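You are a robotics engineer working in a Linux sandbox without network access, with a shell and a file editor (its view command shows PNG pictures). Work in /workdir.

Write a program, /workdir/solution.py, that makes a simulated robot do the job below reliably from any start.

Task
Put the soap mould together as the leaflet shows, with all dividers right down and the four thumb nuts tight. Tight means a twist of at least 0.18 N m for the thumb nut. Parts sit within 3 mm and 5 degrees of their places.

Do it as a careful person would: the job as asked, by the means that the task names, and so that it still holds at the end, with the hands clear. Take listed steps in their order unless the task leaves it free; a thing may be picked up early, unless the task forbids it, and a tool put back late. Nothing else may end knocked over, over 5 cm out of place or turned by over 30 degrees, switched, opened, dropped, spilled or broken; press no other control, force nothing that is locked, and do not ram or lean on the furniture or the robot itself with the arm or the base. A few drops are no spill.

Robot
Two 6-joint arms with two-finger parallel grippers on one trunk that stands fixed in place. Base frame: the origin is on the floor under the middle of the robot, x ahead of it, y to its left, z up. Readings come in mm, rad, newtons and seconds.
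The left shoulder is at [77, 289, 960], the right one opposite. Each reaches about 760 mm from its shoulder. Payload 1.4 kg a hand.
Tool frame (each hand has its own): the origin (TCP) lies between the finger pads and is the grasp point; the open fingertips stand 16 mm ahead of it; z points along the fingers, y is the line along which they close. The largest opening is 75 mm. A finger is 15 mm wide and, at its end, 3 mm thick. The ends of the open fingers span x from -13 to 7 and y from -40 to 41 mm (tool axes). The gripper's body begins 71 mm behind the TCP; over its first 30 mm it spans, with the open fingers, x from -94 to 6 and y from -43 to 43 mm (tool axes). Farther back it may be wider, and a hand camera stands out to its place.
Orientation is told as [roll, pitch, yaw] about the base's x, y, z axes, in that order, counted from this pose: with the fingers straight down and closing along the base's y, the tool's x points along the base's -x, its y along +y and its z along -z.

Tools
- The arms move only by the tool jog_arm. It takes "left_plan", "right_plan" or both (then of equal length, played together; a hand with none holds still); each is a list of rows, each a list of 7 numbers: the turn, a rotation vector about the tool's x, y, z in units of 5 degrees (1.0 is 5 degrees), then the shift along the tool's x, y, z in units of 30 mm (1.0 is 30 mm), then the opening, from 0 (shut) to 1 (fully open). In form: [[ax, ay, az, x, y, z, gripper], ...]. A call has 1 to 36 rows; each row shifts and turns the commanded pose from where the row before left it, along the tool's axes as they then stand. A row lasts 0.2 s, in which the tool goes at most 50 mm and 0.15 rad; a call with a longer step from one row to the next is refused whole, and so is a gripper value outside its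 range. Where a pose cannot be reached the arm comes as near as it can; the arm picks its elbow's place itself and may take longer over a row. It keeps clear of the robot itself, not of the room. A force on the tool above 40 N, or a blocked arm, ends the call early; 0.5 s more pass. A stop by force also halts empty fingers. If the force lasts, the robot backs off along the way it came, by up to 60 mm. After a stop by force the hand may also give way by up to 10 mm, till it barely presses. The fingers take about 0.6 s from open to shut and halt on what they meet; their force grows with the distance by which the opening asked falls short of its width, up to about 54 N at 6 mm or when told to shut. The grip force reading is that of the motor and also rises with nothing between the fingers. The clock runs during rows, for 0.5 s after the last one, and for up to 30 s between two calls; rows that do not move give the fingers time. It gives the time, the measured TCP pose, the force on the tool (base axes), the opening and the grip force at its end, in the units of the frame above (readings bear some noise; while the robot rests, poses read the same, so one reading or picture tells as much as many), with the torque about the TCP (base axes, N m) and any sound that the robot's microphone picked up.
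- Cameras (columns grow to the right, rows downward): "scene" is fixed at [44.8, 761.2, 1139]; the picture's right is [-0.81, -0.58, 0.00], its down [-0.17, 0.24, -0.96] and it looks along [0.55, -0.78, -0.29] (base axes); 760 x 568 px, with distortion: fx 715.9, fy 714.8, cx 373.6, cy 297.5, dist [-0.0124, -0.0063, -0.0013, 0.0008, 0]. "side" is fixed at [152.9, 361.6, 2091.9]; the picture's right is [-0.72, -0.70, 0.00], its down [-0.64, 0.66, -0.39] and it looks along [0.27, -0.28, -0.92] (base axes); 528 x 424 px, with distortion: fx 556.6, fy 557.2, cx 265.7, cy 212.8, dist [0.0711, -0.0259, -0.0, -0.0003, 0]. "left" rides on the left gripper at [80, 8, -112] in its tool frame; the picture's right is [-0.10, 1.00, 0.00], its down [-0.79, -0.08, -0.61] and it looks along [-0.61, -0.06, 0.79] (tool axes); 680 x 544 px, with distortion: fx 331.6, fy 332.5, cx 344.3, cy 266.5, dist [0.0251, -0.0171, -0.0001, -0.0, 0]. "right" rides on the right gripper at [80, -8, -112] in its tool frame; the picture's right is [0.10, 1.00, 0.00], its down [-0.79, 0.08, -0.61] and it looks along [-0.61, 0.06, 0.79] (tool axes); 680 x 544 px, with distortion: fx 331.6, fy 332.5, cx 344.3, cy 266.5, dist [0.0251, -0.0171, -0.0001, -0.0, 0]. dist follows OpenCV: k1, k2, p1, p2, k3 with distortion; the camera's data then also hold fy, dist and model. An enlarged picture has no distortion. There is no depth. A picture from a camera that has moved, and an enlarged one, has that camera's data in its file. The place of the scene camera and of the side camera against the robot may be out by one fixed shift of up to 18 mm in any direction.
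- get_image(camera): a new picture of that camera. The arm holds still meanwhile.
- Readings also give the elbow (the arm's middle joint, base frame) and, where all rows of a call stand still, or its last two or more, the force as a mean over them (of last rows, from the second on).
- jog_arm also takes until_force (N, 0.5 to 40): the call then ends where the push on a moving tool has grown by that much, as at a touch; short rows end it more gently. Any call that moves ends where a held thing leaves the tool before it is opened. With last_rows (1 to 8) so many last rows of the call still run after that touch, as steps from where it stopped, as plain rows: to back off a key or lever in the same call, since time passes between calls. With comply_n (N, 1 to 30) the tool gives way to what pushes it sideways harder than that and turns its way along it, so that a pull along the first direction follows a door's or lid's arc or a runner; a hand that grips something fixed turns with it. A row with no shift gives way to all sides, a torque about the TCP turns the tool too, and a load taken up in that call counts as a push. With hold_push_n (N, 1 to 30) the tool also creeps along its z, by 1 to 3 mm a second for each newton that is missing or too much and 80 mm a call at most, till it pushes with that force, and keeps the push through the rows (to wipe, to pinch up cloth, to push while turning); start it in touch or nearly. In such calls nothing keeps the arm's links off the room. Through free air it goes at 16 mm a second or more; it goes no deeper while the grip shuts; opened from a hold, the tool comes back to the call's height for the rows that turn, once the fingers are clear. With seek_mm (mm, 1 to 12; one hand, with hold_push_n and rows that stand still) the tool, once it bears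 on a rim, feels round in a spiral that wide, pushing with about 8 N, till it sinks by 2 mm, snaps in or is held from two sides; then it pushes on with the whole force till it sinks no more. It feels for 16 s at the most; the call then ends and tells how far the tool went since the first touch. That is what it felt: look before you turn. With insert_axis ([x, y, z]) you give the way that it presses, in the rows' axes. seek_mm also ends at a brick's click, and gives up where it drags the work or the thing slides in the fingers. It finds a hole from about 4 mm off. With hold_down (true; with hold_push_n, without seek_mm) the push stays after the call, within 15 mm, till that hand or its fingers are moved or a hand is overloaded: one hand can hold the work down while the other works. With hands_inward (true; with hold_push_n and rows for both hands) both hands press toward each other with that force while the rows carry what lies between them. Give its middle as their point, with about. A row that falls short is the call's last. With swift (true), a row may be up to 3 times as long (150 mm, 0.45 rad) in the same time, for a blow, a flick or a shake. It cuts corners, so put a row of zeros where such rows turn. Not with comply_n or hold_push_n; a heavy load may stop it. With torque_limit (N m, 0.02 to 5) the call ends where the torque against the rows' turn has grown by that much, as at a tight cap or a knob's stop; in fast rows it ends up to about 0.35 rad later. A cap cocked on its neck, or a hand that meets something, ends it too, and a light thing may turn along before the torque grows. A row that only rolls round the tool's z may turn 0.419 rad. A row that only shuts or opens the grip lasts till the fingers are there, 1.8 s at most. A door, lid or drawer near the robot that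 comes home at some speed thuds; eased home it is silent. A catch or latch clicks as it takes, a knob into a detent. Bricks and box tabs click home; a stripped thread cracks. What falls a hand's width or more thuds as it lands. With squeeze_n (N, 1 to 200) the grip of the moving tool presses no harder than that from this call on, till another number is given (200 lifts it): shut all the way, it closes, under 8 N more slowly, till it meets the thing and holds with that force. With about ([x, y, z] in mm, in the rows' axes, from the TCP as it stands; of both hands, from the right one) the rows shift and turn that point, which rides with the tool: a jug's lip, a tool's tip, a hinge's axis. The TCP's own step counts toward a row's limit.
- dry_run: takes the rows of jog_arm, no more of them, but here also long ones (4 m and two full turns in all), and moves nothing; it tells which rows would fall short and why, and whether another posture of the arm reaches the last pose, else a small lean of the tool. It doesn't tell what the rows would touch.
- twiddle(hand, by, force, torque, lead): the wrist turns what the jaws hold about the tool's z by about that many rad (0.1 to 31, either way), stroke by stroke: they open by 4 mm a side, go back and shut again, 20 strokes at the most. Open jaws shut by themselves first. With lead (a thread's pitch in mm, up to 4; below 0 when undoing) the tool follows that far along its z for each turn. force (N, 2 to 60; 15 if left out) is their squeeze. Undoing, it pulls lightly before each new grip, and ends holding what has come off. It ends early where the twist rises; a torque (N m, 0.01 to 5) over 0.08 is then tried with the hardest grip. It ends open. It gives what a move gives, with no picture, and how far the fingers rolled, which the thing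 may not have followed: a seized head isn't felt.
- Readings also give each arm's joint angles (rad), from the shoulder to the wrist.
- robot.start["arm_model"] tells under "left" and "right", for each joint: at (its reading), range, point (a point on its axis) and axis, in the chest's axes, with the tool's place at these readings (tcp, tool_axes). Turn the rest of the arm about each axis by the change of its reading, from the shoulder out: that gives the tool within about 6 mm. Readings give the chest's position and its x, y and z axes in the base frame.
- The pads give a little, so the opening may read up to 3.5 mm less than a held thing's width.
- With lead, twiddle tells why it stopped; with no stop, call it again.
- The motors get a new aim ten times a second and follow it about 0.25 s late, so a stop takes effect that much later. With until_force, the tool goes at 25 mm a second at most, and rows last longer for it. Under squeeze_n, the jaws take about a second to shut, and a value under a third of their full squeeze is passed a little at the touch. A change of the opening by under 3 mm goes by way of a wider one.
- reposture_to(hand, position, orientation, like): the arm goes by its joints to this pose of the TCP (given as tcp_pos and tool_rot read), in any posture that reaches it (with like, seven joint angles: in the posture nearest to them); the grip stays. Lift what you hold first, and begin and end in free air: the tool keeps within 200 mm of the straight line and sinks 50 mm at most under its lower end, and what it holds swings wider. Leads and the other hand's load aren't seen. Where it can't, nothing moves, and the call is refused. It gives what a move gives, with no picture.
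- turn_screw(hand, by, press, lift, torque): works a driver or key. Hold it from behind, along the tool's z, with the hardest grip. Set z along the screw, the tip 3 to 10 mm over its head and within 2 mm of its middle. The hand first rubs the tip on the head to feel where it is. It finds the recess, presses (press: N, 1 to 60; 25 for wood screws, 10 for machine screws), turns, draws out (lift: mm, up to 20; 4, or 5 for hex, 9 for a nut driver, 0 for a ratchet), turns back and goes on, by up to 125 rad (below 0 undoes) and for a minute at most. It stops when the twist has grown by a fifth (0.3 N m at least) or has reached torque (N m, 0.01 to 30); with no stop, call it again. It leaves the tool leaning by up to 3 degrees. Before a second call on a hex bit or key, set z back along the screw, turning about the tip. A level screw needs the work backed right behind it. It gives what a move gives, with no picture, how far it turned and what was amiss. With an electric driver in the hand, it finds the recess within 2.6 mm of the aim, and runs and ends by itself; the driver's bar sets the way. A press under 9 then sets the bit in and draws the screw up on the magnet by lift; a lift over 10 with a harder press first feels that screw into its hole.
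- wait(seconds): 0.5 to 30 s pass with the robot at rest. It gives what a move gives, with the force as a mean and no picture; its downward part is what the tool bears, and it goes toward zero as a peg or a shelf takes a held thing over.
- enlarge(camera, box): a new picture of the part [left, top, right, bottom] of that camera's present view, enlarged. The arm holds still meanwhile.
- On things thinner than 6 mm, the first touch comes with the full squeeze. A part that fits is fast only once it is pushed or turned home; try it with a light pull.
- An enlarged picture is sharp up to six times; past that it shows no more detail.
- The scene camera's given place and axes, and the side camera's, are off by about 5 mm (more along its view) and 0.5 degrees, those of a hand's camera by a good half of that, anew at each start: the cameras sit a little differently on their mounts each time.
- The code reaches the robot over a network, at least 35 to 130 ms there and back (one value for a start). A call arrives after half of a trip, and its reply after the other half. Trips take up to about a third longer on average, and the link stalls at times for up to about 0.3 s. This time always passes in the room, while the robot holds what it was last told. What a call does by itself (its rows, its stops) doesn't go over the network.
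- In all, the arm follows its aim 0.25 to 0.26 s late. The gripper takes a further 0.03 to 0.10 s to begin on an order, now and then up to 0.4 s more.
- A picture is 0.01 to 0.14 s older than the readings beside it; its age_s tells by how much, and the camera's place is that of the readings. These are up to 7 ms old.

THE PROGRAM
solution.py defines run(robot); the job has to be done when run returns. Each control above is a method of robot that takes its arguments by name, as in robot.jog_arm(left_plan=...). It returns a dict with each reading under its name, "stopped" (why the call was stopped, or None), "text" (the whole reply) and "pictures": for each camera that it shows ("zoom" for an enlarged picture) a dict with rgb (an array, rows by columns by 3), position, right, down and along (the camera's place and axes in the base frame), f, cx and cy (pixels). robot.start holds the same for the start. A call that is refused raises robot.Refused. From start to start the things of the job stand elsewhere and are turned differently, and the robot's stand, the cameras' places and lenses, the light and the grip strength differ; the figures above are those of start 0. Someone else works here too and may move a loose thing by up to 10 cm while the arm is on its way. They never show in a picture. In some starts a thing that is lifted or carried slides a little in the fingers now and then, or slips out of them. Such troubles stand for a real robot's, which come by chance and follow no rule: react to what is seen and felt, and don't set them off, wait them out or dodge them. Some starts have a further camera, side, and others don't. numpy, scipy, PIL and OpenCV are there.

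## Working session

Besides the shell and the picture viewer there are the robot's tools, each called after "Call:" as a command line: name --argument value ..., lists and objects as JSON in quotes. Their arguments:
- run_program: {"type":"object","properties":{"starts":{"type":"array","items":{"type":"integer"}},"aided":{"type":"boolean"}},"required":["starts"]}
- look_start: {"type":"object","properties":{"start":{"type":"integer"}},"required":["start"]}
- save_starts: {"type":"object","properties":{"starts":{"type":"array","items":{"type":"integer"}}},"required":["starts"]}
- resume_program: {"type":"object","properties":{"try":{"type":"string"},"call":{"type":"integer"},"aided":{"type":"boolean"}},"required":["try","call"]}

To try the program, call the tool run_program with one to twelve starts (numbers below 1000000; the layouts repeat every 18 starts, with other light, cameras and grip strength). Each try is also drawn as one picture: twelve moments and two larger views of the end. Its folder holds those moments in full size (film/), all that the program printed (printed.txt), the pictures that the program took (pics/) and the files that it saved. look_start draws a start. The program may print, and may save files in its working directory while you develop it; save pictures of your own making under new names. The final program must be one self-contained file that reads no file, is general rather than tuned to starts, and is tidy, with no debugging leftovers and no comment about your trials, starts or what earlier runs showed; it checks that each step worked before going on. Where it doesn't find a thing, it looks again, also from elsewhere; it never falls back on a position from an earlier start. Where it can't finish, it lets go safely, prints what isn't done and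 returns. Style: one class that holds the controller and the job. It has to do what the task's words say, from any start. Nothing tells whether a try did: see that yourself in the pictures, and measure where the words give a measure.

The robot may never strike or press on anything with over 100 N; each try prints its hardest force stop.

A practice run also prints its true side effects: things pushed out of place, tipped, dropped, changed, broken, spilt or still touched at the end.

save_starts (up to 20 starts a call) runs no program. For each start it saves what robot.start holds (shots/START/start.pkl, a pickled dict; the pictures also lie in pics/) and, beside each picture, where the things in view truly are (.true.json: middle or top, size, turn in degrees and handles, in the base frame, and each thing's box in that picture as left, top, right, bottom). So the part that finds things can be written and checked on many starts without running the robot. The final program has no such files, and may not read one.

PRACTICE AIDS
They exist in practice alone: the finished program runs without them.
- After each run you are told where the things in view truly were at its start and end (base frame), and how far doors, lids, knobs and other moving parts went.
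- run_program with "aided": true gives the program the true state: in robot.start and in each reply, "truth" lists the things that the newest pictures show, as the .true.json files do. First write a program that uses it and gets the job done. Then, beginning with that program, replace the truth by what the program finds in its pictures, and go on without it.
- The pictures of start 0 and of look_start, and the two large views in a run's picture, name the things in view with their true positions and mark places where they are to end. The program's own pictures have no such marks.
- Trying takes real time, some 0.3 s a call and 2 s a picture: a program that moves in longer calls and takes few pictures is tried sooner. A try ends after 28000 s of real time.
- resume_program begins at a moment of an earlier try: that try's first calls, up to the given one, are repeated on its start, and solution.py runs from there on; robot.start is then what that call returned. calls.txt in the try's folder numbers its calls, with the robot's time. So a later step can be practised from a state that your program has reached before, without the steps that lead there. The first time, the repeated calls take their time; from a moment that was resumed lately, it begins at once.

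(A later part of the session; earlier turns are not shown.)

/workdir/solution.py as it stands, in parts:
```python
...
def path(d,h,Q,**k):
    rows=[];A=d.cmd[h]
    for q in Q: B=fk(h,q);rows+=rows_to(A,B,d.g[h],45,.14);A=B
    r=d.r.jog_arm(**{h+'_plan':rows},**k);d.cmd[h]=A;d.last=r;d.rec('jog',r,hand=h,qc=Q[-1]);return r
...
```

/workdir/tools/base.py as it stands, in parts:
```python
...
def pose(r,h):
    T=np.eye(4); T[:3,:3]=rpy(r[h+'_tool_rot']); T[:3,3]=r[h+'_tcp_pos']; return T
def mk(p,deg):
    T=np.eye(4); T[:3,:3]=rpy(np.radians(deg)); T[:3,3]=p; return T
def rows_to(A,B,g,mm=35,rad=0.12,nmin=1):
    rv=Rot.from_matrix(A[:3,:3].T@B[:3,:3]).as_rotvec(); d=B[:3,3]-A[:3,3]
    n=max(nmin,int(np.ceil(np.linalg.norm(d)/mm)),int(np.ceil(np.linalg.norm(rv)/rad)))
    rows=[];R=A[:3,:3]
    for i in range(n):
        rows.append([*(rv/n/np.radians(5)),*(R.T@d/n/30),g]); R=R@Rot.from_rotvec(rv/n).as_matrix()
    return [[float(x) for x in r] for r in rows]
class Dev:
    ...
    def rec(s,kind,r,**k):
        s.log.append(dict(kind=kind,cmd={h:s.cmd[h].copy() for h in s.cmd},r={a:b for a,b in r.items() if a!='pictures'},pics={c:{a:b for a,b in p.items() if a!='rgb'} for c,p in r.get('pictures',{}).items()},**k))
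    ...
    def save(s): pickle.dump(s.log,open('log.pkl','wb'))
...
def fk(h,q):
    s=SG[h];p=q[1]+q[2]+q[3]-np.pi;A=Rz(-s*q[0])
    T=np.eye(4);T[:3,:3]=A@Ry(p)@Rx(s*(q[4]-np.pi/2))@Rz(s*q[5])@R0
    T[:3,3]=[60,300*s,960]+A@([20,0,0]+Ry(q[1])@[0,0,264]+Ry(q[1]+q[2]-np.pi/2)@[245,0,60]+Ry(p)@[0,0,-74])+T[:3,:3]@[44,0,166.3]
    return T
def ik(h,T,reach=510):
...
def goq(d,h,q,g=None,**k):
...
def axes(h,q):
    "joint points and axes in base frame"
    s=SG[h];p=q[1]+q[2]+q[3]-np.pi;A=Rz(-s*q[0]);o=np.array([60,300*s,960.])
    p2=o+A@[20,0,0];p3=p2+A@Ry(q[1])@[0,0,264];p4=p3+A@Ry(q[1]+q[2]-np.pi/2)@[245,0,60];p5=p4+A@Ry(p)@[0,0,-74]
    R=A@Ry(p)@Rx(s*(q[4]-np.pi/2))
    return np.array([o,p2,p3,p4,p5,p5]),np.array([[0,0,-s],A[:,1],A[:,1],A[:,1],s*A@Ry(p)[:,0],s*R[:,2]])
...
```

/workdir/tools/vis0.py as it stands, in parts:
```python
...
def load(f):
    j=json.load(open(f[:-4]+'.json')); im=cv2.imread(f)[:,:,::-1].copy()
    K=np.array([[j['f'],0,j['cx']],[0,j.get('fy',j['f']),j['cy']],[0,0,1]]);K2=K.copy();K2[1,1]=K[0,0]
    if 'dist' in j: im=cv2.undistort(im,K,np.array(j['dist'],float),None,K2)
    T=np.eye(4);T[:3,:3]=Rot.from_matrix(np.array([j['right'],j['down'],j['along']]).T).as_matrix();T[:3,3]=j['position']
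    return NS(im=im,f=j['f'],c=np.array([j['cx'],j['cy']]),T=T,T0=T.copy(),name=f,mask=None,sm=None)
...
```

Call:
run_program --starts '[14]'

```text
start 14: the program ran to its end; ended at 133 s after 84 calls; force stops 0; side effects: none; picture: runs/006_start14/film.png
truly, at the start (base frame, mm): mould base middle [487.0, 91.0, 779.0], turned -90.0 degrees; mould end middle [639.0, -238.0, 764.0], turned 129.0 degrees; mould side middle [556.0, 386.0, 766.0], turned -90.0 degrees; short divider middle [356.0, 330.0, 774.0], turned -90.0 degrees; mould end middle [498.0, -204.0, 766.0], turned -90.0 degrees; mould side middle [496.0, 386.0, 766.0], turned -90.0 degrees; short divider middle [358.0, -150.0, 774.0], turned -90.0 degrees; long divider middle [436.0, 386.0, 774.0], turned -90.0 degrees; thumb nut middle [427.0, -89.0, 755.0], turned -9.0 degrees; thumb nut middle [389.0, -190.0, 755.0], turned 8.0 degrees; thumb nut middle [444.0, -229.0, 755.0], turned 35.0 degrees; thumb nut middle [453.0, -347.0, 751.0], turned -21.0 degrees; mould kit board middle [457.0, 91.0, 752.0], turned -90.0 degrees
truly, at the end (base frame, mm): mould base middle [487.0, 91.0, 779.0], turned -90.0 degrees; mould end middle [639.0, -238.0, 764.0], turned 129.0 degrees; mould side middle [556.0, 386.0, 766.0], turned -90.0 degrees; short divider middle [356.0, 330.0, 774.0], turned -90.0 degrees; mould end middle [498.0, -204.0, 766.0], turned -90.0 degrees; mould side middle [496.0, 386.0, 766.0], turned -90.0 degrees; short divider middle [358.0, -150.0, 774.0], turned -90.0 degrees; long divider middle [436.0, 386.0, 774.0], turned -90.0 degrees; thumb nut middle [427.0, -89.0, 755.0], turned -9.0 degrees; thumb nut middle [389.0, -190.0, 755.0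], turned 8.0 degrees; thumb nut middle [444.0, -229.0, 755.0], turned 35.0 degrees; thumb nut middle [453.0, -347.0, 751.0], turned -21.0 degrees; mould kit board middle [457.0, 91.0, 752.0], turned -90.0 degrees
[ 5.3 -0.3 21.2] [-0.6 -0.8 -1. ] F [-0.1, 0.4, 1.6] stopped in row 12 (right hand): the force on the tool changed by as much as was asked; the commanded pose now lies on the row's line, as far along as the tool got [] 4.04
time_s: 120.8
left_tcp_pos: [248.2, 477.0, 1014.9]
left_tool_rot: [0.009, 0.003, 0.012]
left_force: [-0.4, 0.2, -0.3]
left_wrist_torque: [0.0, 0.0, 0.02]
left_gripper_width: 75.0
left_grasp_force: 0.1
left_joint angles: [-0.648, 0.082, 0.0, 1.602, 1.456, 1.581, -0.635]
left_elbow: [93.0, 325.0, 1222.9]
right_tcp_pos: [375.3, -260.3, 761.2]
right_tool_rot: [-0.01, -0.015, -0.017]
right_force: [-0.1, 0.4, 1.6]
right_wrist_torque: [-0.07, -0.06, 0.04]
right_gripper_width: 0.0
right_grasp_force: 41.5
right_joint angles: [0.113, 0.623, 0.0, 1.941, 0.565, 1.583, 0.131]
right_elbow: [232.9, -280.2, 1174.9]
right joints allow a turn about the tool's z of: [1.92, -2.269]
chest position: [-0.1, 0.0, 9
[ 375.3 -260.3  761.2]
[375.3, -260.3, 761.3] [-0.01, -0.015, -0.017] [-0.3, -0.4, 1.1]
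[369.7, -260.9, 778.8] [-0.014, 0.0, -0.016] [-0.9, -0.1, -3.0]
[372.8, -260.4, 809.3] [-0.012, -0.011, -0.016] [-1.7, -0.4, -1.9]
time_s: 124.3
left_tcp_pos: [248.2, 477.0, 1014.9]
left_tool_rot: [0.009, 0.003, 0.012]
left_force: [0.2, 0.6, 0.2]
left_wrist_torque: [-0.01, -0.01, 0.0]
left_gripper_width: 75.0
left_grasp_force: 0.1
left_joint angles: [-0.648, 0.082, 0.0, 1.602, 1.456, 1.581, -0.635]
left_elbow: [93.0, 325.0, 122 [365.3, -261.2, 817.7] [-0.014, 0.023, -0.014] 124.3
right cmd [ 370. -260.  780.] err [-1.1 -1.2  7.3] [-0.7  0.2 -0.7] F [-0.9, 0.2, 1.8] None [] 1.41
right cmd [ 370. -260.  770.] err [ 4.7 -0.3  8.9] [-0.5 -0.9 -0.6] F [0.6, 0.5, 2.7] None [] 0.54
right cmd [ 370. -260.  765.] err [ 5.2 -0.1  8.8] [-0.5 -1.1 -0.7] F [0.4, 0.9, 2.5] None [] 0.54
right cmd [ 370. -260.  760.] err [ 5.2 -0.3  8.7] [-0.5 -1.1 -0.7] F [0.4, 0.3, 3.3] None [] 0.58
right cmd [ 370. -260.  755.] err [ 5.2 -0.7  7.9] [-0.5 -1.  -0.6] F [0.4, -0.2, 2.7] None [] 0.61
right cmd [ 370. -260.  750.] err [ 6.  -0.6 10.4] [-0.5 -1.2 -0.6] F [0.0, -0.1, 5.0] None [] 0.71
right cmd [ 370. -260.  745.] err [ 6.  -0.3 14.7] [-0.5 -1.3 -0.6] F [-1.5, 0.0, 8.4] None [] 1.56
right cmd [ 370. -260.  740.] err [ 6.  -0.2 19.2] [-0.5 -1.3 -0.5] F [-4.2, -1.0, 12.1] None [] 1.54
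right cmd [ 370. -260.  730.] err [ 6.  -0.2 28.3] [-0.5 -1.1 -0.5] F [-5.1, -0.5, 18.4] None [] 2.22
right cmd [ 370. -260.  800.] err [-0.2 -0.9 -9.3] [-0.6  0.2 -0.4] F [-1.0, 0.1, -1.7] None [] 1.53
```

```bash
cd /workdir; head -78 runs/006_start14/printed.txt | cut -c1-130
```

```text
target 0 mode 0
  e [ 4.8  1.1 21.9  5.4  4.5 -1.8] xyz [-6.7 -2.8 -5. ] b [ 8. 33. 18. 15. 13. 13.] F [-3.7, -3.3, 0.9]
  e [ -3.3   8.1 -13.4  -4.   -3.3   1.2] xyz [ 3.5  1.1 -0.7] b [ 3.2 31.9 -3.9  9.6  8.5 14.8] F [0.4, -2.0, 1.6]
  e [ -1.2   9.4 -10.   -2.5   2.4  -0.2] xyz [ 2.3  0.3 -2.1] b [ 4.9 27.9  2.8 11.5 10.2 14.3] F [-0.7, 0.1, 2.5]
  e [ 1.1  5.5  7.2 -5.6 -2.7 -2.9] xyz [-1.5  0.  -4.1] b [ 5.5 23.2  7.8 12.8  9.  14.4] F [1.6, 0.3, 1.6]
target 0 mode 1
  e [ 4.2 11.1  2.6  6.4  6.6  2.5] xyz [-3.4 -1.2 -5.3] b [ 8. 33. 18. 15. 13. 13.] F [0.2, -0.8, 2.3]
  e [ 0.9  7.7 -0.4 -3.8 -1.8  0.1] xyz [-0.3  0.6 -3.4] b [ 3.8 21.9 15.4  8.6  6.4 10.5] F [2.0, 0.5, 1.6]
  e [-1.1 10.7  7.7 -1.9 -0.3 -3.6] xyz [-2.  -2.  -6.3] b [ 3.4 18.1 15.6 10.5  7.3 10.4] F [4.2, 2.6, 1.6]
  e [-3.5  7.7 -4.5  7.3 -4.8 -2.8] xyz [-0.7 -1.6 -2. ] b [ 4.  12.7 11.7 11.4  7.5 12.2] F [4.9, 1.6, 1.3]
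target 0 mode 2
  e [ 2.1  7.3  7.4  3.2 -0.2 -7.7] xyz [-3.5 -1.5 -4.6] b [ 8. 33. 18. 15. 13. 13.] F [1.2, -0.6, 1.3]
  e [-0.3  5.1 -0.7 -0.4  0.2  2.5] xyz [-0.1 -0.2 -2.1] b [ 5.9 25.7 10.6 11.8 13.2 20.7] F [-2.6, -0.6, 1.0]
  e [ 1.1  7.4 -4.7 -0.1 -0.1  0.7] xyz [ 0.   0.6 -2.2] b [ 6.  23.2 10.9 12.  13.1 19.4] F [2.2, -0.3, 1.4]
  e [ 2.3  3.8 12.9 -3.1 -0.3  2. ] xyz [-3.1 -0.7 -4.5] b [ 5.5 19.5 13.2 12.  13.2 19.1] F [2.3, 1.1, 1.3]
  plunge 4 [ 2.3 -0.5 21.5 -2.2  2.2  2.1]
  plunge 8 [ 2.1  1.9 16.5  0.3  2.2  1.8]
  plunge 12 [ 2.2  3.2 16.1  2.2  2.8  1.9]
  plunge 16 [ 3.1  4.6 20.1  2.1  5.3  2.8]
target 1 mode 0
  e [ 3.2  5.5 24.5 -5.2  0.9 -4.2] xyz [-5.7 -2.8 -8.4] b [ 8. 33. 18. 15. 13. 13.] F [0.8, -0.5, 1.8]
  e [ 1.4 -0.  -1.5 -2.6  1.1  2.1] xyz [0.5 1.  0.4] b [ 4.8 27.5 -6.5 20.2 12.1 17.2] F [2.7, 0.6, 2.0]
  e [-2.6  2.2  0.7  4.1 -3.1 -1.7] xyz [-0.7 -1.4 -1.1] b [ 4.1 27.5 -5.8 21.6 11.5 16.2] F [-1.1, -2.4, 0.8]
  e [ 0.8  0.1 -8.9  9.8  2.7  4.1] xyz [-0.   0.   2.2] b [ 5.4 26.5 -6.1 19.5 13.1 17. ] F [-0.1, -0.5, 1.2]
target 1 mode 1
  e [4.5 5.7 6.6 0.4 5.2 0.4] xyz [-2.8 -0.5 -4.1] b [ 8. 33. 18. 15. 13. 13.] F [0.6, -0.2, 3.1]
  e [-3.8  8.4 -1.   5.6 -1.3 -1.3] xyz [-0.7 -2.5 -3.5] b [ 3.5 27.3 11.4 14.6  7.8 12.6] F [-1.3, -2.6, 1.2]
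  e [-5.   3.3 -8.6  4.9 -2.8 -4.5] xyz [ 2.  -1.   0.7] b [ 5.4 23.1 11.9 11.8  8.4 13.3] F [0.2, -1.3, 2.6]
  e [ 1.8  6.1  7.7  1.  -0.6  1. ] xyz [-3.1 -1.1 -4.6] b [ 7.9 21.5 16.2  9.4  9.8 15.5] F [3.0, 1.1, 2.5]
target 1 mode 2
  e [ 4.4 15.  -3.5  7.   0.1 -0.3] xyz [-3.1  0.2 -5.8] b [ 8. 33. 18. 15. 13. 13.] F [0.7, -0.2, 2.2]
  e [-3.1 -3.6 10.8 -5.5  5.3 -6. ] xyz [ 0.5 -2.8 -1. ] b [ 3.6 18.  21.5  8.  12.9 13.3] F [-0.1, -1.0, 2.0]
  e [-0.9  1.5 -6.9  7.8 -2.2 -5. ] xyz [ 0.2 -0.1  1. ] b [ 5.2 19.8 16.1 10.8 10.3 16.3] F [-2.4, -1.9, 1.8]
  e [-3.2  3.3 -8.9  8.1  0.5 -4.1] xyz [ 1.2 -1.2  0.8] b [ 5.6 19.1 19.5  6.9 11.4 18.8] F [1.2, -0.8, 2.9]
  plunge 4 [-2.4  2.7  2.3  6.2  1.3 -1.4]
  plunge 8 [-2.4  1.9  5.   4.1  1.6  0.6]
  plunge 12 [ 0.7  2.  13.6  3.7  3.   2.8]
  plunge 16 [ 0.1  5.8 12.4  4.7  0.7  1.8]
target 2 mode 0
  e [-0.5 12.8  2.7  9.3  2.6 -4.2] xyz [-4.2 -2.3 -5. ] b [ 8. 33. 18. 15. 13. 13.] F [-0.9, -1.2, 2.5]
  e [ 6.7  2.6 13.2 -5.6  0.8  4.9] xyz [-4.1  1.1 -3.9] b [ 8.5 20.2 15.3  5.7 10.4 17.2] F [2.7, 0.1, 1.7]
  e [  1.1   3.7 -15.2   2.8  -0.9  -0.9] xyz [3.4 1.9 2.1] b [ 5.2 18.9  8.7  8.5 10.  14.8] F [0.7, -0.4, 2.1]
  e [-0.4  3.6 -1.5 -2.4 -0.9  3.4] xyz [ 0.7  0.4 -1. ] b [ 4.6 17.1 16.3  7.1 10.5 15.2] F [1.2, -0.9, 1.7]
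target 2 mode 1
  e [ 3.3 14.1 -5.6  9.1  2.3 -2.3] xyz [-2.3 -0.  -3.7] b [ 8. 33. 18. 15. 13. 13.] F [0.5, -0.6, 1.8]
  e [ 0.8  5.1 10.1 -2.8  2.1  4.3] xyz [-2.9 -1.1 -4.1] b [ 4.7 18.9 23.6  5.9 10.7 15.3] F [1.3, 0.0, 1.3]
  e [-0.9  4.1  2.4 -3.4  1.8  1.5] xyz [-0.1 -0.7 -2.1] b [ 4.3 16.3 18.5  7.3  9.6 13.2] F [1.7, -0.1, 2.4]
  e [ 0.3 -1.3  0.4  2.4  2.7  1.8] xyz [-0.4 -0.5  0.3] b [ 4.8 14.3 17.3  9.   8.7 12.4] F [-0.7, -0.6, 0.9]
target 2 mode 2
  e [ 0.5 16.1  2.  11.5  2.5 -5.5] xyz [-5.  -2.3 -5.9] b [ 8. 33. 18. 15. 13. 13.] F [-2.8, -2.4, 2.3]
  e [ 3.2 -0.9 -5.2 -4.   1.4  2.6] xyz [2.2 2.  1.3] b [ 7.5 16.9 16.   3.5 10.5 18.5] F [0.3, -1.1, 1.8]
  e [ 4.5 -6.2  0.6  2.1  2.9  3.2] xyz [-0.5  1.2  2. ] b [ 5.9 17.4 18.6  5.5  9.8 17.2] F [-0.3, -0.7, 2.2]
  e [ -2.2  -2.5  13.1 -10.7  -3.    0.8] xyz [-1.2 -0.8 -2. ] b [ 3.7 20.5 18.3  4.5  8.4 15.6] F [1.2, -0.4, 3.0]
  plunge 4 [ -1.6  -1.   14.2 -10.6  -1.5   1.4]
  plunge 8 [-2.1  4.  15.7 -6.8 -1.5  0.8]
  plunge 12 [-1.9 18.9 14.3  4.3 -0.5  2.7]
  plunge 16 [-2.  18.6 15.2  3.6 -0.5  2.6]
target 3 mode 0
  e [ 7.6 13.   5.4  4.1  2.7  0.8] xyz [-5.2  0.9 -7.3] b [ 8. 33. 18. 15. 13. 13.] F [0.3, -0.6, 2.3]
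  e [-2.9  7.9 -4.9  0.4  2.6 -1.5] xyz [ 1.2 -1.4 -2.2] b [ 0.4 20.  12.6 10.9 10.3 12.2] F [2.5, 0.3, 1.1]
  e [-1.2 11.  -4.4  3.1  2.   0.3] xyz [-0.2 -1.1 -3.8] b [ 1.8 16.1 15.1 10.7  9.  12.9] F [3.0, 1.9, 1.0]
  e [-4.5  7.2  3.5 -3.2 -7.  -2.9] xyz [-0.7 -1.5 -4.1] b [ 2.4 10.5 17.3  9.2  8.  12.8] F [3.7, 1.3, 1.0]
target 3 mode 1
  e [ 1.  12.   1.6  9.8  2.4 -4.7] xyz [-3.9 -2.1 -6.1] b [ 8. 33. 18. 15. 13. 13.] F [-1.4, -1.8, 2.2]
  e [ 3.1  5.2  4.  -2.5  4.5  6.4] xyz [-1.5  0.3 -3.3] b [ 7.  21.  16.4  5.2 10.6 17.7] F [0.5, -0.8, 2.0]
  e [-2.9  4.7  2.3 -1.7 -8.5 -1.8] xyz [-0.8 -0.4 -2.7] b [ 5.5 18.4 14.4  6.4  8.4 14.5] F [-0.5, -1.5, 1.2]
  e [ 2.1 -1.2 -0.5 -4.8  1.9  2.2] xyz [1.  1.4 0.9] b [ 6.9 16.1 13.2  7.3 12.6 15.4] F [1.3, -0.7, 3.0]
target 3 mode 2
  e [ 2.3 14.2 -4.7 12.4 -5.4 -6. ] xyz [-3.7  0.1 -5.5] b [ 8. 33. 18. 15. 13. 13.] F [0.5, -1.0, 2.0]
  e [ 1.2  4.3 -4.9 -3.9  4.2  0.6] xyz [ 1.8  0.8 -0.4] b [ 5.7 18.8 22.7  2.6 18.4 19. ] F [-0.8, -0.6, 2.3]
  e [ 1.6 -8.5 13.3 -5.   4.8  0.8] xyz [-1.8 -0.9  0.3] b [ 5.1 16.7 25.2  4.6 16.3 18.7] F [-1.4, -1.1, 1.4]
  e [-3.5 -0.7  1.2 -5.7  0.3 -1.4] xyz [ 1.7 -1.1  0.2] b [ 4.2 20.9 18.5  7.1 13.9 18.3] F [0.8, -0.6, 2.3]
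  plunge 4 [-2.2  1.  12.9 -3.7  3.6  3.2]
  plunge 8 [-2.6  4.  14.3 -1.2  1.9  1.6]
  plunge 12 [-2.6  4.3 14.7 -1.9  1.9  1.6]
  plunge 16 [ 1.9 13.9 15.1 -0.2  2.8  2.1]
right cmd [ 370. -260.  740.] err [ 5.3 -0.3 21.2] [-0.6 -0.8 -1. ] F [-0.1, 0.4, 1.6] stopped in row 12 (right hand): the force o
time_s: 120.8
```

```bash
cd /workdir; cat > tools/an6.py <<'E'
import sys;sys.path.insert(0,'tools')
from base import *
np.set_printoptions(suppress=True,linewidth=200,precision=1)
L=pickle.load(open('runs/006_start14/log.pkl','rb'));h='right';X=[];Y=[]
for n,e in enumerate(L[:68]):
    r=e['r'];q=np.array(r[h+'_joint angles'])[J];qi=ik(h,pose(r,h),516);P,A=axes(h,q);p=np.array(r[h+'_tcp_pos'])
    F=np.array(r[h+'_force']);M=np.array(r[h+'_wrist_torque']);tau=np.array([A[j]@(np.cross((p-P[j])/1000,F)+M) for j in range(6)])
    X.append((q-e['qc'])*1e3);Y.append(tau)
    if n<36:print(n,round(r['time_s'],1),'q-qc',X[-1],'qi-q',(qi-q)*1e3,'tau',(tau*100).round())
X=np.array(X);Y=np.array(Y)
for j in range(6):
    k=np.polyfit(X[:,j],Y[:,j],1);print(j,k*1000,np.std(Y[:,j]),np.std(Y[:,j]-np.polyval(k,X[:,j])))
print(L[5]['r']['text'])
E
python3 tools/an6.py
```

```text
0 1.9 q-qc [  1.1 -13.2  25.3  14.3   2.2  17.1] qi-q [ 1.4 -0.6 -0.6  1.2 -0.8  1.3] tau [  9. 220. 346. 278.   6. -20.]
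1 3.5 q-qc [ -3.2 -33.9   8.  -11.9  -8.7 -13.6] qi-q [-0.   2.  -4.1  2.4  0.2 -1.2] tau [-11.  11. 101. 115.   3. -25.]
2 5.1 q-qc [ -5.7 -24.   -7.4 -15.7 -11.1 -13.8] qi-q [-0.8  0.1 -2.1  2.2 -0.7  0.2] tau [-79. -67. -21.  18.  21. -16.]
3 6.6 q-qc [ -6.1 -17.6 -13.1 -13.8  -8.9 -15.5] qi-q [ 0.1 -0.9  0.3 -0.3  1.1  1.1] tau [  30. -113.  -50.   13.  -19.   -7.]
4 8.0 q-qc [ -5.2 -14.4  -6.3 -15.2 -11.5 -17. ] qi-q [ 0.8 -3.3  5.7 -3.1 -0.2 -0.2] tau [-26. -93. -78. -36.   1.  -5.]
5 10.3 q-qc [ -2.7 -22.3 -12.2 -10.9  -6.9 -10.3] qi-q [-1.1  0.4 -3.2  2.2  0.5 -0.1] tau [ -25. -104.  -49.    8.    2.  -14.]
6 12.5 q-qc [ -3.7 -11.7 -17.8 -11.4  -6.6 -10.1] qi-q [ 0.7 -2.6  2.  -1.  -1.6 -0.3] tau [-24. -99. -91. -48.  -0.  -9.]
7 14.5 q-qc [ -4.   -8.   -5.9 -13.2  -8.6 -13.4] qi-q [-0.5  0.6 -2.   0.8  1.  -0.6] tau [  -7. -131. -164. -115.  -12.    1.]
8 16.8 q-qc [ -6.5  -6.5 -15.   -5.5 -10.2 -15. ] qi-q [-1.   1.4 -1.2  1.3 -2.   0. ] tau [ -64. -113. -154. -114.   12.   -2.]
9 18.6 q-qc [ -6.5 -25.8 -10.5 -10.3 -10.8 -21.2] qi-q [ 0.6  0.  -0.1 -1.5 -2.4  0.5] tau [-46. -71. -51. -17.   9. -11.]
10 20.4 q-qc [ -5.2 -20.7 -12.2 -10.9 -12.7 -18.2] qi-q [-0.9 -0.   0.9 -1.3 -0.4  0. ] tau [ 57. -24.  34.  56. -26. -12.]
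11 22.3 q-qc [ -5.  -17.  -15.1 -12.7 -11.6 -17.8] qi-q [ 0.1  1.2 -0.4  0.6 -1.6 -0.9] tau [-62. -89. -81. -44.  13. -10.]
12 24.1 q-qc [ -3.5 -16.3   0.8 -16.3 -11.1 -17.4] qi-q [ 0.4  0.6 -1.1  1.2 -2.4  0.3] tau [-12. -86. -92. -55.  -1.  -5.]
13 24.9 q-qc [ -2.4 -20.4  12.2 -13.9 -10.2 -14.3] qi-q [ 0.4 -1.7  2.5 -1.9 -0.9 -1.7] tau [ 23. 121. 250. 222.   2. -37.]
14 25.8 q-qc [ -2.4 -24.4   8.2 -12.9 -10.2 -14.3] qi-q [ 0.1  0.7  1.5 -0.4 -0.9 -1.9] tau [ -0. -28.  -9.   8.  -3.  -9.]
15 26.6 q-qc [ -2.4 -28.4  12.2 -12.9 -10.2 -16.3] qi-q [ 0.3  2.  -2.9  1.5 -0.3  0.2] tau [-20. 110. 262. 245.  15. -34.]
16 27.4 q-qc [ -0.4 -28.4  12.2 -10.9  -8.2 -14.3] qi-q [-0.8 -0.6  1.1 -0.6  0.2 -0.9] tau [ 46. 181. 321. 268.  -8. -38.]
17 30.3 q-qc [ -7.1  36.6 -17.8  21.   14.8  42.6] qi-q [ 0.4 -0.2 -0.8  1.5  0.3  2.4] tau [ -18. -197. -382. -297.   15.  -28.]
18 31.9 q-qc [ -5.1 -27.2   4.6 -19.3 -12.9 -17.3] qi-q [ 0.3 -0.4  2.  -0.9  0.8  0.1] tau [-31. -89. -59. -13.  14. -13.]
19 33.8 q-qc [ -2.9 -27.9   6.4 -23.9 -10.6 -15.4] qi-q [-0.5  0.4 -1.3  1.1 -0.4  0.3] tau [ -41. -126. -130.  -70.   16.  -21.]
20 35.4 q-qc [ -6.6 -25.2   5.9 -17.1 -14.2 -17. ] qi-q [-0.1 -0.2  0.6 -0.4 -0.4 -0.9] tau [-56. -19.  37.  47.  15.  -3.]
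21 37.4 q-qc [ -4.9 -26.   -1.8 -11.  -10.8 -13.5] qi-q [ 0.2 -0.3 -1.   1.3  0.4  0.6] tau [ -5. -58. -28.   0.  -1. -11.]
22 39.6 q-qc [ -3.4 -27.2 -12.1 -13.2  -8.2 -12.4] qi-q [-0.1 -0.1  0.7 -1.5  0.4 -0.2] tau [ -11. -150.  -94.  -16.    4.  -16.]
23 41.8 q-qc [ -7.2 -20.6  -8.  -12.   -8.6 -14.3] qi-q [-0.1  1.6 -4.4  3.  -0.4  0.4] tau [-55. -34.  35.  54.  16.  -6.]
24 44.0 q-qc [-10.  -20.3 -19.5  -8.  -10.5 -16.1] qi-q [-0.4  0.4 -1.   1.1 -0.7 -1.6] tau [ -49. -120.  -57.    5.   16.   -8.]
25 46.3 q-qc [ -6.3 -15.4  -8.9  -6.8 -10.8 -15.3] qi-q [ 0.2 -0.   0.3 -1.6  0.3  0.8] tau [ -29. -146. -150.  -74.   11.  -21.]
26 48.1 q-qc [ -4.6 -16.1 -24.9  -6.1 -14.  -13.9] qi-q [ 1.  -1.9  3.4 -1.9  1.   0.6] tau [ -20. -113.  -76.  -19.    5.  -10.]
27 50.0 q-qc [ -5.9 -20.9 -14.1 -13.   -6.1 -20.2] qi-q [-0.9 -0.7  3.5 -0.6 -1.5  0.9] tau [-22. -88. -36.  11.   5. -14.]
28 51.8 q-qc [ -6.  -18.8 -21.8  -3.8 -12.3 -21. ] qi-q [-0.1  0.5 -1.1  0.8 -0.1 -0.3] tau [  3. -57.  32.  65.   2.  -2.]
29 53.6 q-qc [ -8.  -17.9 -24.   -1.7 -11.3 -22. ] qi-q [-0.9  2.1 -4.4  2.9  0.5 -0.9] tau [ -53. -142.  -93.  -19.   20.  -16.]
30 54.5 q-qc [ -9.6 -19.3 -19.4   2.3 -11.1 -21.1] qi-q [-0.1  0.6 -2.2  1.1  1.3 -1.2] tau [ -30. -119.  -94.  -32.   11.  -16.]
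31 55.3 q-qc [ -9.6 -23.3 -19.4   2.3  -9.1 -19.1] qi-q [-0.1 -0.2  0.5 -1.  -0.5 -1.2] tau [  5. -65.  10.  49.  -4.  -2.]
32 56.1 q-qc [ -6.6 -27.3 -11.4   2.3  -9.1 -17.1] qi-q [ 0.  -0.2  1.1 -1.5  1.  -1. ] tau [-34. -96. -18.  40.  12.  -5.]
33 57.0 q-qc [ -6.6 -27.3 -12.4   2.3  -9.1 -17.1] qi-q [-0.5 -0.4  0.9 -0.5 -1.3 -2. ] tau [-27. -94. -76. -27.   9. -12.]
34 60.6 q-qc [  0.5  34.6 -19.6  21.4 -11.8 -48.6] qi-q [ 0.1 -1.3  0.7  0.4 -1.   1.5] tau [   1.  -60. -240. -182.  -11.   24.]
35 62.2 q-qc [ -8.1 -20.7 -14.8  -5.4  -9.2 -16.8] qi-q [-0.4  0.5 -0.5 -0.3 -1.2 -0.5] tau [-15. -79. -15.  32.  -4. -17.]
0 [ 28.9 -52.6] 0.24894073675146028 0.23955794979872952
1 [ -14.8 -928.3] 0.7136448017400319 0.6946205341156041
2 [ 70.9 409.1] 1.2105294007562701 0.9249641250803604
3 [-2.7 90.4] 0.9374101771503296 0.9370953927731631
4 [ 0.2 37.8] 0.0941595250200946 0.09415604463500193
5 [  -2.5 -161. ] 0.0964984258761233 0.09201934184512682
time_s: 10.3
left_tcp_pos: [248.2, 477.1, 1015.0]
left_tool_rot: [0.009, 0.003, 0.012]
left_force: [-0.1, -0.2, 0.2]
left_wrist_torque: [0.02, 0.0, -0.01]
left_gripper_width: 75.0
left_grasp_force: 0.0
left_joint angles: [-0.648, 0.082, 0.0, 1.602, 1.456, 1.581, -0.635]
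left_elbow: [93.0, 325.0, 1222.9]
right_tcp_pos: [426.7, -29.9, 844.9]
right_tool_rot: [-0.014, 0.011, 0.003]
right_force: [0.2, -0.8, 2.3]
right_wrist_torque: [0.09, -0.03, 0.1]
right_gripper_width: 75.0
right_grasp_force: 0.1
right_joint angles: [0.585, 1.012, 0.0, 0.862, 1.285, 1.576, 0.581]
right_elbow: [263.1, -165.9, 1100.0]
right joints allow a turn about the tool's z of: [1.396, -2.793]
chest position: [-0.1, 0.0, 960.1]
chest axes: [[1.0, 0.0, 0.0], [0.0, 1.0, 0.0], [0.0, 0.0, 1.0]]
```

```bash
cd /workdir; cat >> tools/base.py <<'E'
np.set_printoptions(suppress=True,linewidth=200,precision=1)
def path(d,h,Q,**k):
    rows=[];A=d.cmd[h]
    for q in Q: B=fk(h,q);rows+=rows_to(A,B,d.g[h],45,.14);A=B
    r=d.r.jog_arm(**{h+'_plan':rows},**k);d.cmd[h]=A;d.last=r;d.rec('jog',r,hand=h,qc=Q[-1]);return r
def qm(d,h): return np.array(d.last[h+'_joint angles'])[J]
E
cat tools/base.py > solution.py; cat >> solution.py <<'E'
def run(robot):
    d=Dev(robot);h='right';T=mk([400,-130,850],[0,0,-40]);q=ik(h,T);goq(d,h,q);t0=[0]
    def show(n):
        r=d.last;P=pose(r,h);print(n,(qm(d,h)-q)*1e3,P[:3,3]-T[:3,3],Rot.from_matrix(P[:3,:3]@T[:3,:3].T).as_rotvec()*1e3,r[h+'_force'],round(r['time_s']-t0[0],1));t0[0]=r['time_s']
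    show('go')
    for i in range(5): path(d,h,[q]);show('still')
    for i in range(3): d.last=robot.wait(seconds=2);show('wait')
    x=q.copy()
    for j,st,n in((0,.002,12),(1,.005,16),(5,.004,12),(2,.005,14)):
        for i in range(n): x[j]+=st;path(d,h,[x.copy()]);show(f'j{j+1} {(x-q)[j]*1e3:.0f}')
    for i in range(6):
        path(d,h,[q-.05]*2);path(d,h,[q+[.008,.03,.018,.015,.013,.013]]*2);show('rep')
    for i in range(5):
        path(d,h,[q-.05]*2);path(d,h,[q-.05+k/8*(.05+np.array([.008,.03,.018,.015,.013,.013])) for k in range(1,9)]);show('slow')
    d.save()
E
```

```text
(no output)
```

Call:
run_program --starts '[14]'

```text
start 14: the program ran to its end; ended at 92 s after 85 calls; force stops 0; side effects: none; picture: runs/007_start14/film.png
truly, at the start (base frame, mm): mould base middle [487.0, 91.0, 779.0], turned -90.0 degrees; mould end middle [639.0, -238.0, 764.0], turned 129.0 degrees; mould side middle [556.0, 386.0, 766.0], turned -90.0 degrees; short divider middle [356.0, 330.0, 774.0], turned -90.0 degrees; mould end middle [498.0, -204.0, 766.0], turned -90.0 degrees; mould side middle [496.0, 386.0, 766.0], turned -90.0 degrees; short divider middle [358.0, -150.0, 774.0], turned -90.0 degrees; long divider middle [436.0, 386.0, 774.0], turned -90.0 degrees; thumb nut middle [427.0, -89.0, 755.0], turned -9.0 degrees; thumb nut middle [389.0, -190.0, 755.0], turned 8.0 degrees; thumb nut middle [444.0, -229.0, 755.0], turned 35.0 degrees; thumb nut middle [453.0, -347.0, 751.0], turned -21.0 degrees; mould kit board middle [457.0, 91.0, 752.0], turned -90.0 degrees
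truly, at the end (base frame, mm): mould base middle [487.0, 91.0, 779.0], turned -90.0 degrees; mould end middle [639.0, -238.0, 764.0], turned 129.0 degrees; mould side middle [556.0, 386.0, 766.0], turned -90.0 degrees; short divider middle [356.0, 330.0, 774.0], turned -90.0 degrees; mould end middle [498.0, -204.0, 766.0], turned -90.0 degrees; mould side middle [496.0, 386.0, 766.0], turned -90.0 degrees; short divider middle [358.0, -150.0, 774.0], turned -90.0 degrees; long divider middle [436.0, 386.0, 774.0], turned -90.0 degrees; thumb nut middle [427.0, -89.0, 755.0], turned -9.0 degrees; thumb nut middle [389.0, -190.0, 755.0], turned 8.0 degrees; thumb nut middle [444.0, -229.0, 755.0], turned 35.0 degrees; thumb nut middle [453.0, -347.0, 751.0], turned -21.0 degrees; mould kit board middle [457.0, 91.0, 752.0], turned -90.0 degrees; soap mould leaflet middle [717.0, 88.0, 873.0], turned -89.0 degrees
21.5 56.6  1.4  0.4  2.2 32.4] [-10.    5.1 -21. ] [-25.9  56.1 -11.1] [-2.4, -2.5, 0.9] 0.8
j3 5 [21.5 58.6  1.4  2.4  2.2 35.4] [-10.1   4.9 -21.1] [-25.7  56.1 -15.1] [-2.4, -1.4, 2.5] 0.8
j3 10 [21.5 58.6  5.4  0.4  2.2 37.4] [-11.2   4.6 -21.7] [-26.7  59.6 -15. ] [-1.4, -0.1, 2.8] 1.1
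j3 15 [21.5 58.6  8.4  0.4  2.2 37.4] [-12.2   4.1 -22.8] [-28.4  63.7 -15.9] [1.2, 0.3, 2.6] 0.8
j3 20 [21.5 58.6 13.4  0.4  2.2 37.4] [-13.5   3.6 -23.5] [-30.   66.4 -16.8] [1.4, -0.4, 2.9] 0.9
j3 25 [21.5 58.6 17.4  0.4  2.2 37.4] [-15.    3.1 -24.6] [-31.1  71.3 -16.7] [1.0, -0.3, 2.0] 0.8
j3 30 [21.5 58.6 19.4  2.4  2.2 37.4] [-15.4   3.3 -24.6] [-32.1  73.3 -14.6] [-0.4, -0.7, 2.2] 0.8
j3 35 [23.5 60.6 22.4  2.4  3.2 37.4] [-17.4   2.9 -25.7] [-35.2  77.3 -14.5] [-1.3, -0.4, 2.4] 0.8
j3 40 [23.5 60.6 31.4  2.4  3.2 37.4] [-19.8   1.7 -27.3] [-38.   84.9 -14.2] [0.3, 0.2, 2.9] 1.0
j3 45 [21.5 60.6 40.4  2.4  2.2 37.4] [-22.6   0.1 -28.9] [-41.5  94.6 -14.8] [-0.1, 0.0, 2.1] 1.0
j3 50 [19.5 60.6 40.4  2.4  2.2 37.4] [-22.7  -0.2 -29.1] [-41.5  94.6 -14.8] [0.8, 0.4, 1.8] 0.8
j3 55 [21.5 60.6 52.4  2.4  2.2 37.4] [-27.   -1.6 -31.4] [-45.8 104.9 -16.3] [0.4, -0.8, 1.8] 0.8
j3 60 [19.5 62.6 52.4  2.4  2.2 37.4] [-27.2  -1.9 -31.6] [-46.  107.7 -16.1] [-2.0, -0.6, 2.2] 0.8
j3 65 [19.5 62.6 59.4  2.4  2.2 37.4] [-28.8  -2.8 -32.6] [-48.5 112.5 -15.9] [0.4, 0.2, 1.8] 0.9
j3 70 [23.5 62.6 59.4  2.4  2.2 37.4] [-29.7  -2.4 -33. ] [-49.3 113.1 -14.8] [-0.8, -0.5, 2.2] 0.8
rep [ 5.5 16.6 10.4 -0.6  5.2 -1.6] [-5.6 -0.5 -8.1] [-12.7  22.3   7.2] [0.8, -0.2, 1.2] 2.7
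rep [ 2.5  9.6 15.4  0.4  2.2 -8.6] [-6.6 -2.3 -6.7] [-12.2  24.4  10.3] [0.0, -1.1, 2.0] 2.6
rep [ 5.5  6.6 22.4 -0.6  2.2 -2.6] [-8.3 -1.5 -6.8] [-10.8  24.6   7.3] [-1.5, -1.5, 1.2] 2.4
rep [ 5.5  0.6 22.4 -2.6  0.2 -1.6] [-7.4 -0.7 -5.1] [-7.3 17.8  7.2] [-1.2, -1.5, 2.1] 2.5
rep [12.5  7.6 13.4 -0.6  2.2  2.4] [-7.   2.  -5.7] [-8.9 19.1 10.2] [0.7, -0.2, 2.3] 2.4
rep [ 7.5  7.6 22.4 -6.6  2.2  2.4] [-7.7  0.2 -7.8] [-9.1 21.9  5.2] [-1.3, -1.7, 1.8] 2.7
slow [-1.5  7.6  6.4  2.4 -1.8 -2.6] [-3.7 -1.5 -4.4] [-3.7 17.4  2.2] [0.3, -0.9, 2.7] 3.5
slow [ 2.5  6.6 12.4 -0.6  0.2  0.4] [-4.3 -0.8 -4.5] [-4.9 15.9  0.2] [-0.8, -1.7, 1.8] 3.5
slow [-1.5  4.6 10.4  2.4 -1.8 -1.6] [-4.6 -1.4 -4.1] [-5.8 17.9  2.2] [0.6, -0.7, 2.7] 3.5
slow [ 0.5  9.6  3.4  6.4 -1.8 -2.6] [-3.5 -1.2 -4. ] [-5.2 18.7  2.2] [0.4, -0.8, 1.9] 3.5
slow [ 0.5  6.6 10.4  2.4  3.2 -1.6] [-4.4 -1.8 -4.2] [-9.3 16.9  2.2] [-0.2, -1.0, 2.0] 3.5
```

```bash
cd /workdir; cat runs/007_start14/printed.txt | tr -s ' ' | cut -c1-130 | head -40
```

```text
go [ 4.5 -23.4 -10.6 28.4 5.2 -29.6] [-2.3 -1. 10.7] [-4.4 -5.4 31.1] [0.9, -0.6, 2.9] 1.9
still [ 0.5 -21.4 -8.6 14.4 5.2 -16.6] [ 1.6 -0.3 10.4] [ 0.4 -18.4 17.2] [-0.2, -0.8, 2.4] 0.8
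still [ 0.5 -21.4 -8.6 14.4 5.2 -15.6] [ 1.5 -0.3 10.3] [ 2.4 -17.5 17.2] [-0.9, 0.1, 1.6] 0.8
still [ 0.5 -21.4 -8.6 14.4 5.2 -15.6] [ 1.5 -0.3 10.2] [ 2.4 -17.5 17.2] [-1.2, 0.6, 2.9] 0.9
still [ 0.5 -21.4 -8.6 14.4 5.2 -15.6] [ 1.4 -0.3 10.1] [ 2.4 -17.5 17.2] [-0.6, 0.1, 2.6] 0.8
still [ 0.5 -21.4 -8.6 14.4 5.2 -15.6] [ 1.4 -0.3 10.1] [ 2.4 -17.5 17.2] [-0.2, -0.7, 4.2] 0.8
wait [ 0.5 -21.4 -8.6 14.4 5.2 -15.6] [ 1.2 -0.3 9.6] [ 0.1 -15.6 16.2] [0.0, -0.3, 2.8] 2.7
wait [ 0.5 -21.4 -8.6 14.4 5.2 -15.6] [ 1.1 -0.4 9.4] [ 0.1 -15.6 16.2] [0.1, -0.3, 2.1] 2.6
wait [ 0.5 -19.4 -7.6 13.4 5.2 -15.6] [ 1. -0.4 9.2] [ 0.1 -15.6 16.2] [-0.4, -0.7, 1.7] 2.6
j1 2 [ 2.5 -19.4 -7.6 13.4 5.2 -15.6] [ 0.8 -0.1 9.1] [ 0.1 -15.6 16.2] [-1.0, -1.1, 1.2] 0.9
j1 4 [ 4.5 -19.4 -7.6 13.4 5.2 -11.6] [0.3 0.8 9. ] [ 1.3 -14.1 16.2] [-1.9, -0.9, 1.4] 0.8
j1 6 [ 4.5 -19.4 -7.6 11.4 5.2 -9.6] [0.8 1. 8.9] [ 0.8 -16.3 14.2] [0.4, -0.8, 3.7] 0.8
j1 8 [ 4.5 -19.4 -7.6 11.4 5.2 -9.6] [0.6 1.2 8.8] [ 0.8 -16.3 14.2] [-2.5, -1.2, 1.0] 0.9
j1 10 [ 5.5 -19.4 -7.6 11.4 5.2 -9.6] [0.5 1.3 8.8] [ 0.8 -16.3 14.2] [-1.8, -1.3, 2.6] 0.8
j1 12 [ 5.5 -19.4 -7.6 11.4 5.2 -9.6] [0.6 1.2 8.6] [ 0.8 -16.3 15.2] [-2.9, -2.2, 0.3] 0.8
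j1 14 [ 5.5 -19.4 -7.6 11.4 5.2 -9.6] [0.6 1.3 8.5] [ 0.8 -16.3 15.2] [-2.5, -2.2, 1.5] 0.9
j1 16 [ 9.5 -19.4 -7.6 11.4 5.2 -9.6] [0.1 2.5 8.5] [ 0.7 -14.8 17.2] [-2.5, -1.6, 1.8] 0.8
j1 18 [ 11.5 -19.4 -7.6 11.4 5.2 -9.6] [-0.4 3.5 8.5] [ 1.5 -15.5 21.2] [-2.9, -1.6, 1.4] 0.8
j1 20 [ 12.5 -19.4 -7.6 11.4 5.2 -8.6] [-0.4 3.7 8.6] [ 1.5 -15.5 21.2] [0.1, -1.5, 2.7] 0.8
j1 22 [ 16.5 -18.4 -7.6 11.4 3.2 -8.6] [-1.1 5. 8.5] [ 1.5 -15.5 23.2] [-0.6, -1.3, 1.8] 0.9
j1 24 [ 19.5 -18.4 -7.6 11.4 3.2 -8.6] [-1.6 6.4 8.3] [ 2.2 -14.7 26.2] [-1.5, -0.9, 2.2] 0.8
j2 5 [ 19.5 -18.4 -7.6 9.4 3.2 -8.6] [-1.2 6.6 8.1] [ 1.7 -16.9 26.2] [0.4, -0.5, 2.8] 0.9
j2 10 [ 19.5 -11.4 -7.6 7.4 3.2 -8.6] [-1.8 6.2 5.5] [ -0.3 -11.4 28.2] [-1.8, -1.3, 2.0] 0.8
j2 15 [19.5 -7.4 -5.6 7.4 3.2 -8.6] [-2.6 6.2 4. ] [-0.1 -6.4 28.1] [-0.7, -1.2, 1.6] 0.8
j2 20 [19.5 -6.4 -5.6 6.4 3.2 -8.6] [-2.5 6.3 3.3] [-0.1 -6.4 28.1] [0.7, 0.2, 2.5] 0.8
j2 25 [19.5 -2.4 -5.6 4.4 3.2 -8.6] [-2.9 6.3 1.7] [-1.9 -2.3 28.1] [0.1, -0.1, 3.1] 1.0
j2 30 [19.5 6.6 -3.6 6.4 3.2 -6.6] [-3.9 5.8 -1.1] [-6.2 5.1 28.1] [-1.8, -1.6, 2.6] 0.8
j2 35 [19.5 11.6 -3.6 6.4 3.2 -6.6] [-4.5 5.7 -3.3] [-6.8 10.7 28.2] [-2.5, -2.1, 2.2] 0.9
j2 40 [19.5 16.6 -3.6 6.4 3.2 -8.6] [-5.2 5.3 -4.9] [-10. 14.6 28.2] [-1.0, -1.0, 2.1] 0.8
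j2 45 [19.5 21.6 -3.6 4.4 3.2 -6.6] [-6. 5.2 -7.1] [-12.1 21.5 28.2] [-2.0, -1.2, 2.5] 0.8
j2 50 [19.5 27.6 -1.6 4.4 3.2 -8.6] [-6.7 4.7 -9.3] [-14.1 27. 28.3] [-1.9, -0.9, 1.6] 0.9
j2 55 [21.5 28.6 -1.6 2.4 3.2 -6.6] [-6.4 5.2 -9.6] [-13.2 25. 28.3] [0.1, 0.1, 2.9] 0.8
j2 60 [19.5 32.6 -1.6 0.4 3.2 -6.6] [ -6.5 4.7 -11.2] [-14.1 27. 28.3] [0.3, 0.5, 1.7] 0.8
j2 65 [19.5 46.6 -0.6 2.4 3.2 -8.6] [ -9.1 3.9 -16.5] [-20.8 44.1 28.6] [-2.9, -1.3, 0.5] 0.9
j2 70 [21.5 46.6 -0.6 2.4 2.2 -6.6] [ -9.2 4.2 -16.7] [-20.8 44.1 28.6] [-2.2, -2.3, 2.3] 0.8
j2 75 [21.5 49.6 -0.6 2.4 2.2 -6.6] [ -9.7 4.1 -18. ] [-21.3 48.3 28.7] [-1.2, -2.0, 3.0] 0.8
j2 80 [21.5 51.6 -0.6 0.4 2.2 -6.6] [ -9.8 3.9 -18.3] [-21.3 48.3 28.7] [-0.7, -0.6, 2.9] 0.9
j6 4 [21.5 53.6 -0.6 0.4 2.2 -6.6] [-10.3 4.1 -19.2] [-22.8 49.6 28.7] [-2.3, -1.4, 3.1] 0.8
j6 8 [21.5 56.6 -0.6 0.4 2.2 -6.6] [-10.5 3.9 -20.3] [-23.9 53. 28.8] [-1.8, -2.9, 1.5] 0.8
j6 12 [21.5 56.6 -0.6 0.4 2.2 -1.6] [-10.2 4.1 -20.3] [-23.7 53.1 23.8] [-0.4, -1.2, 2.3] 0.9
```

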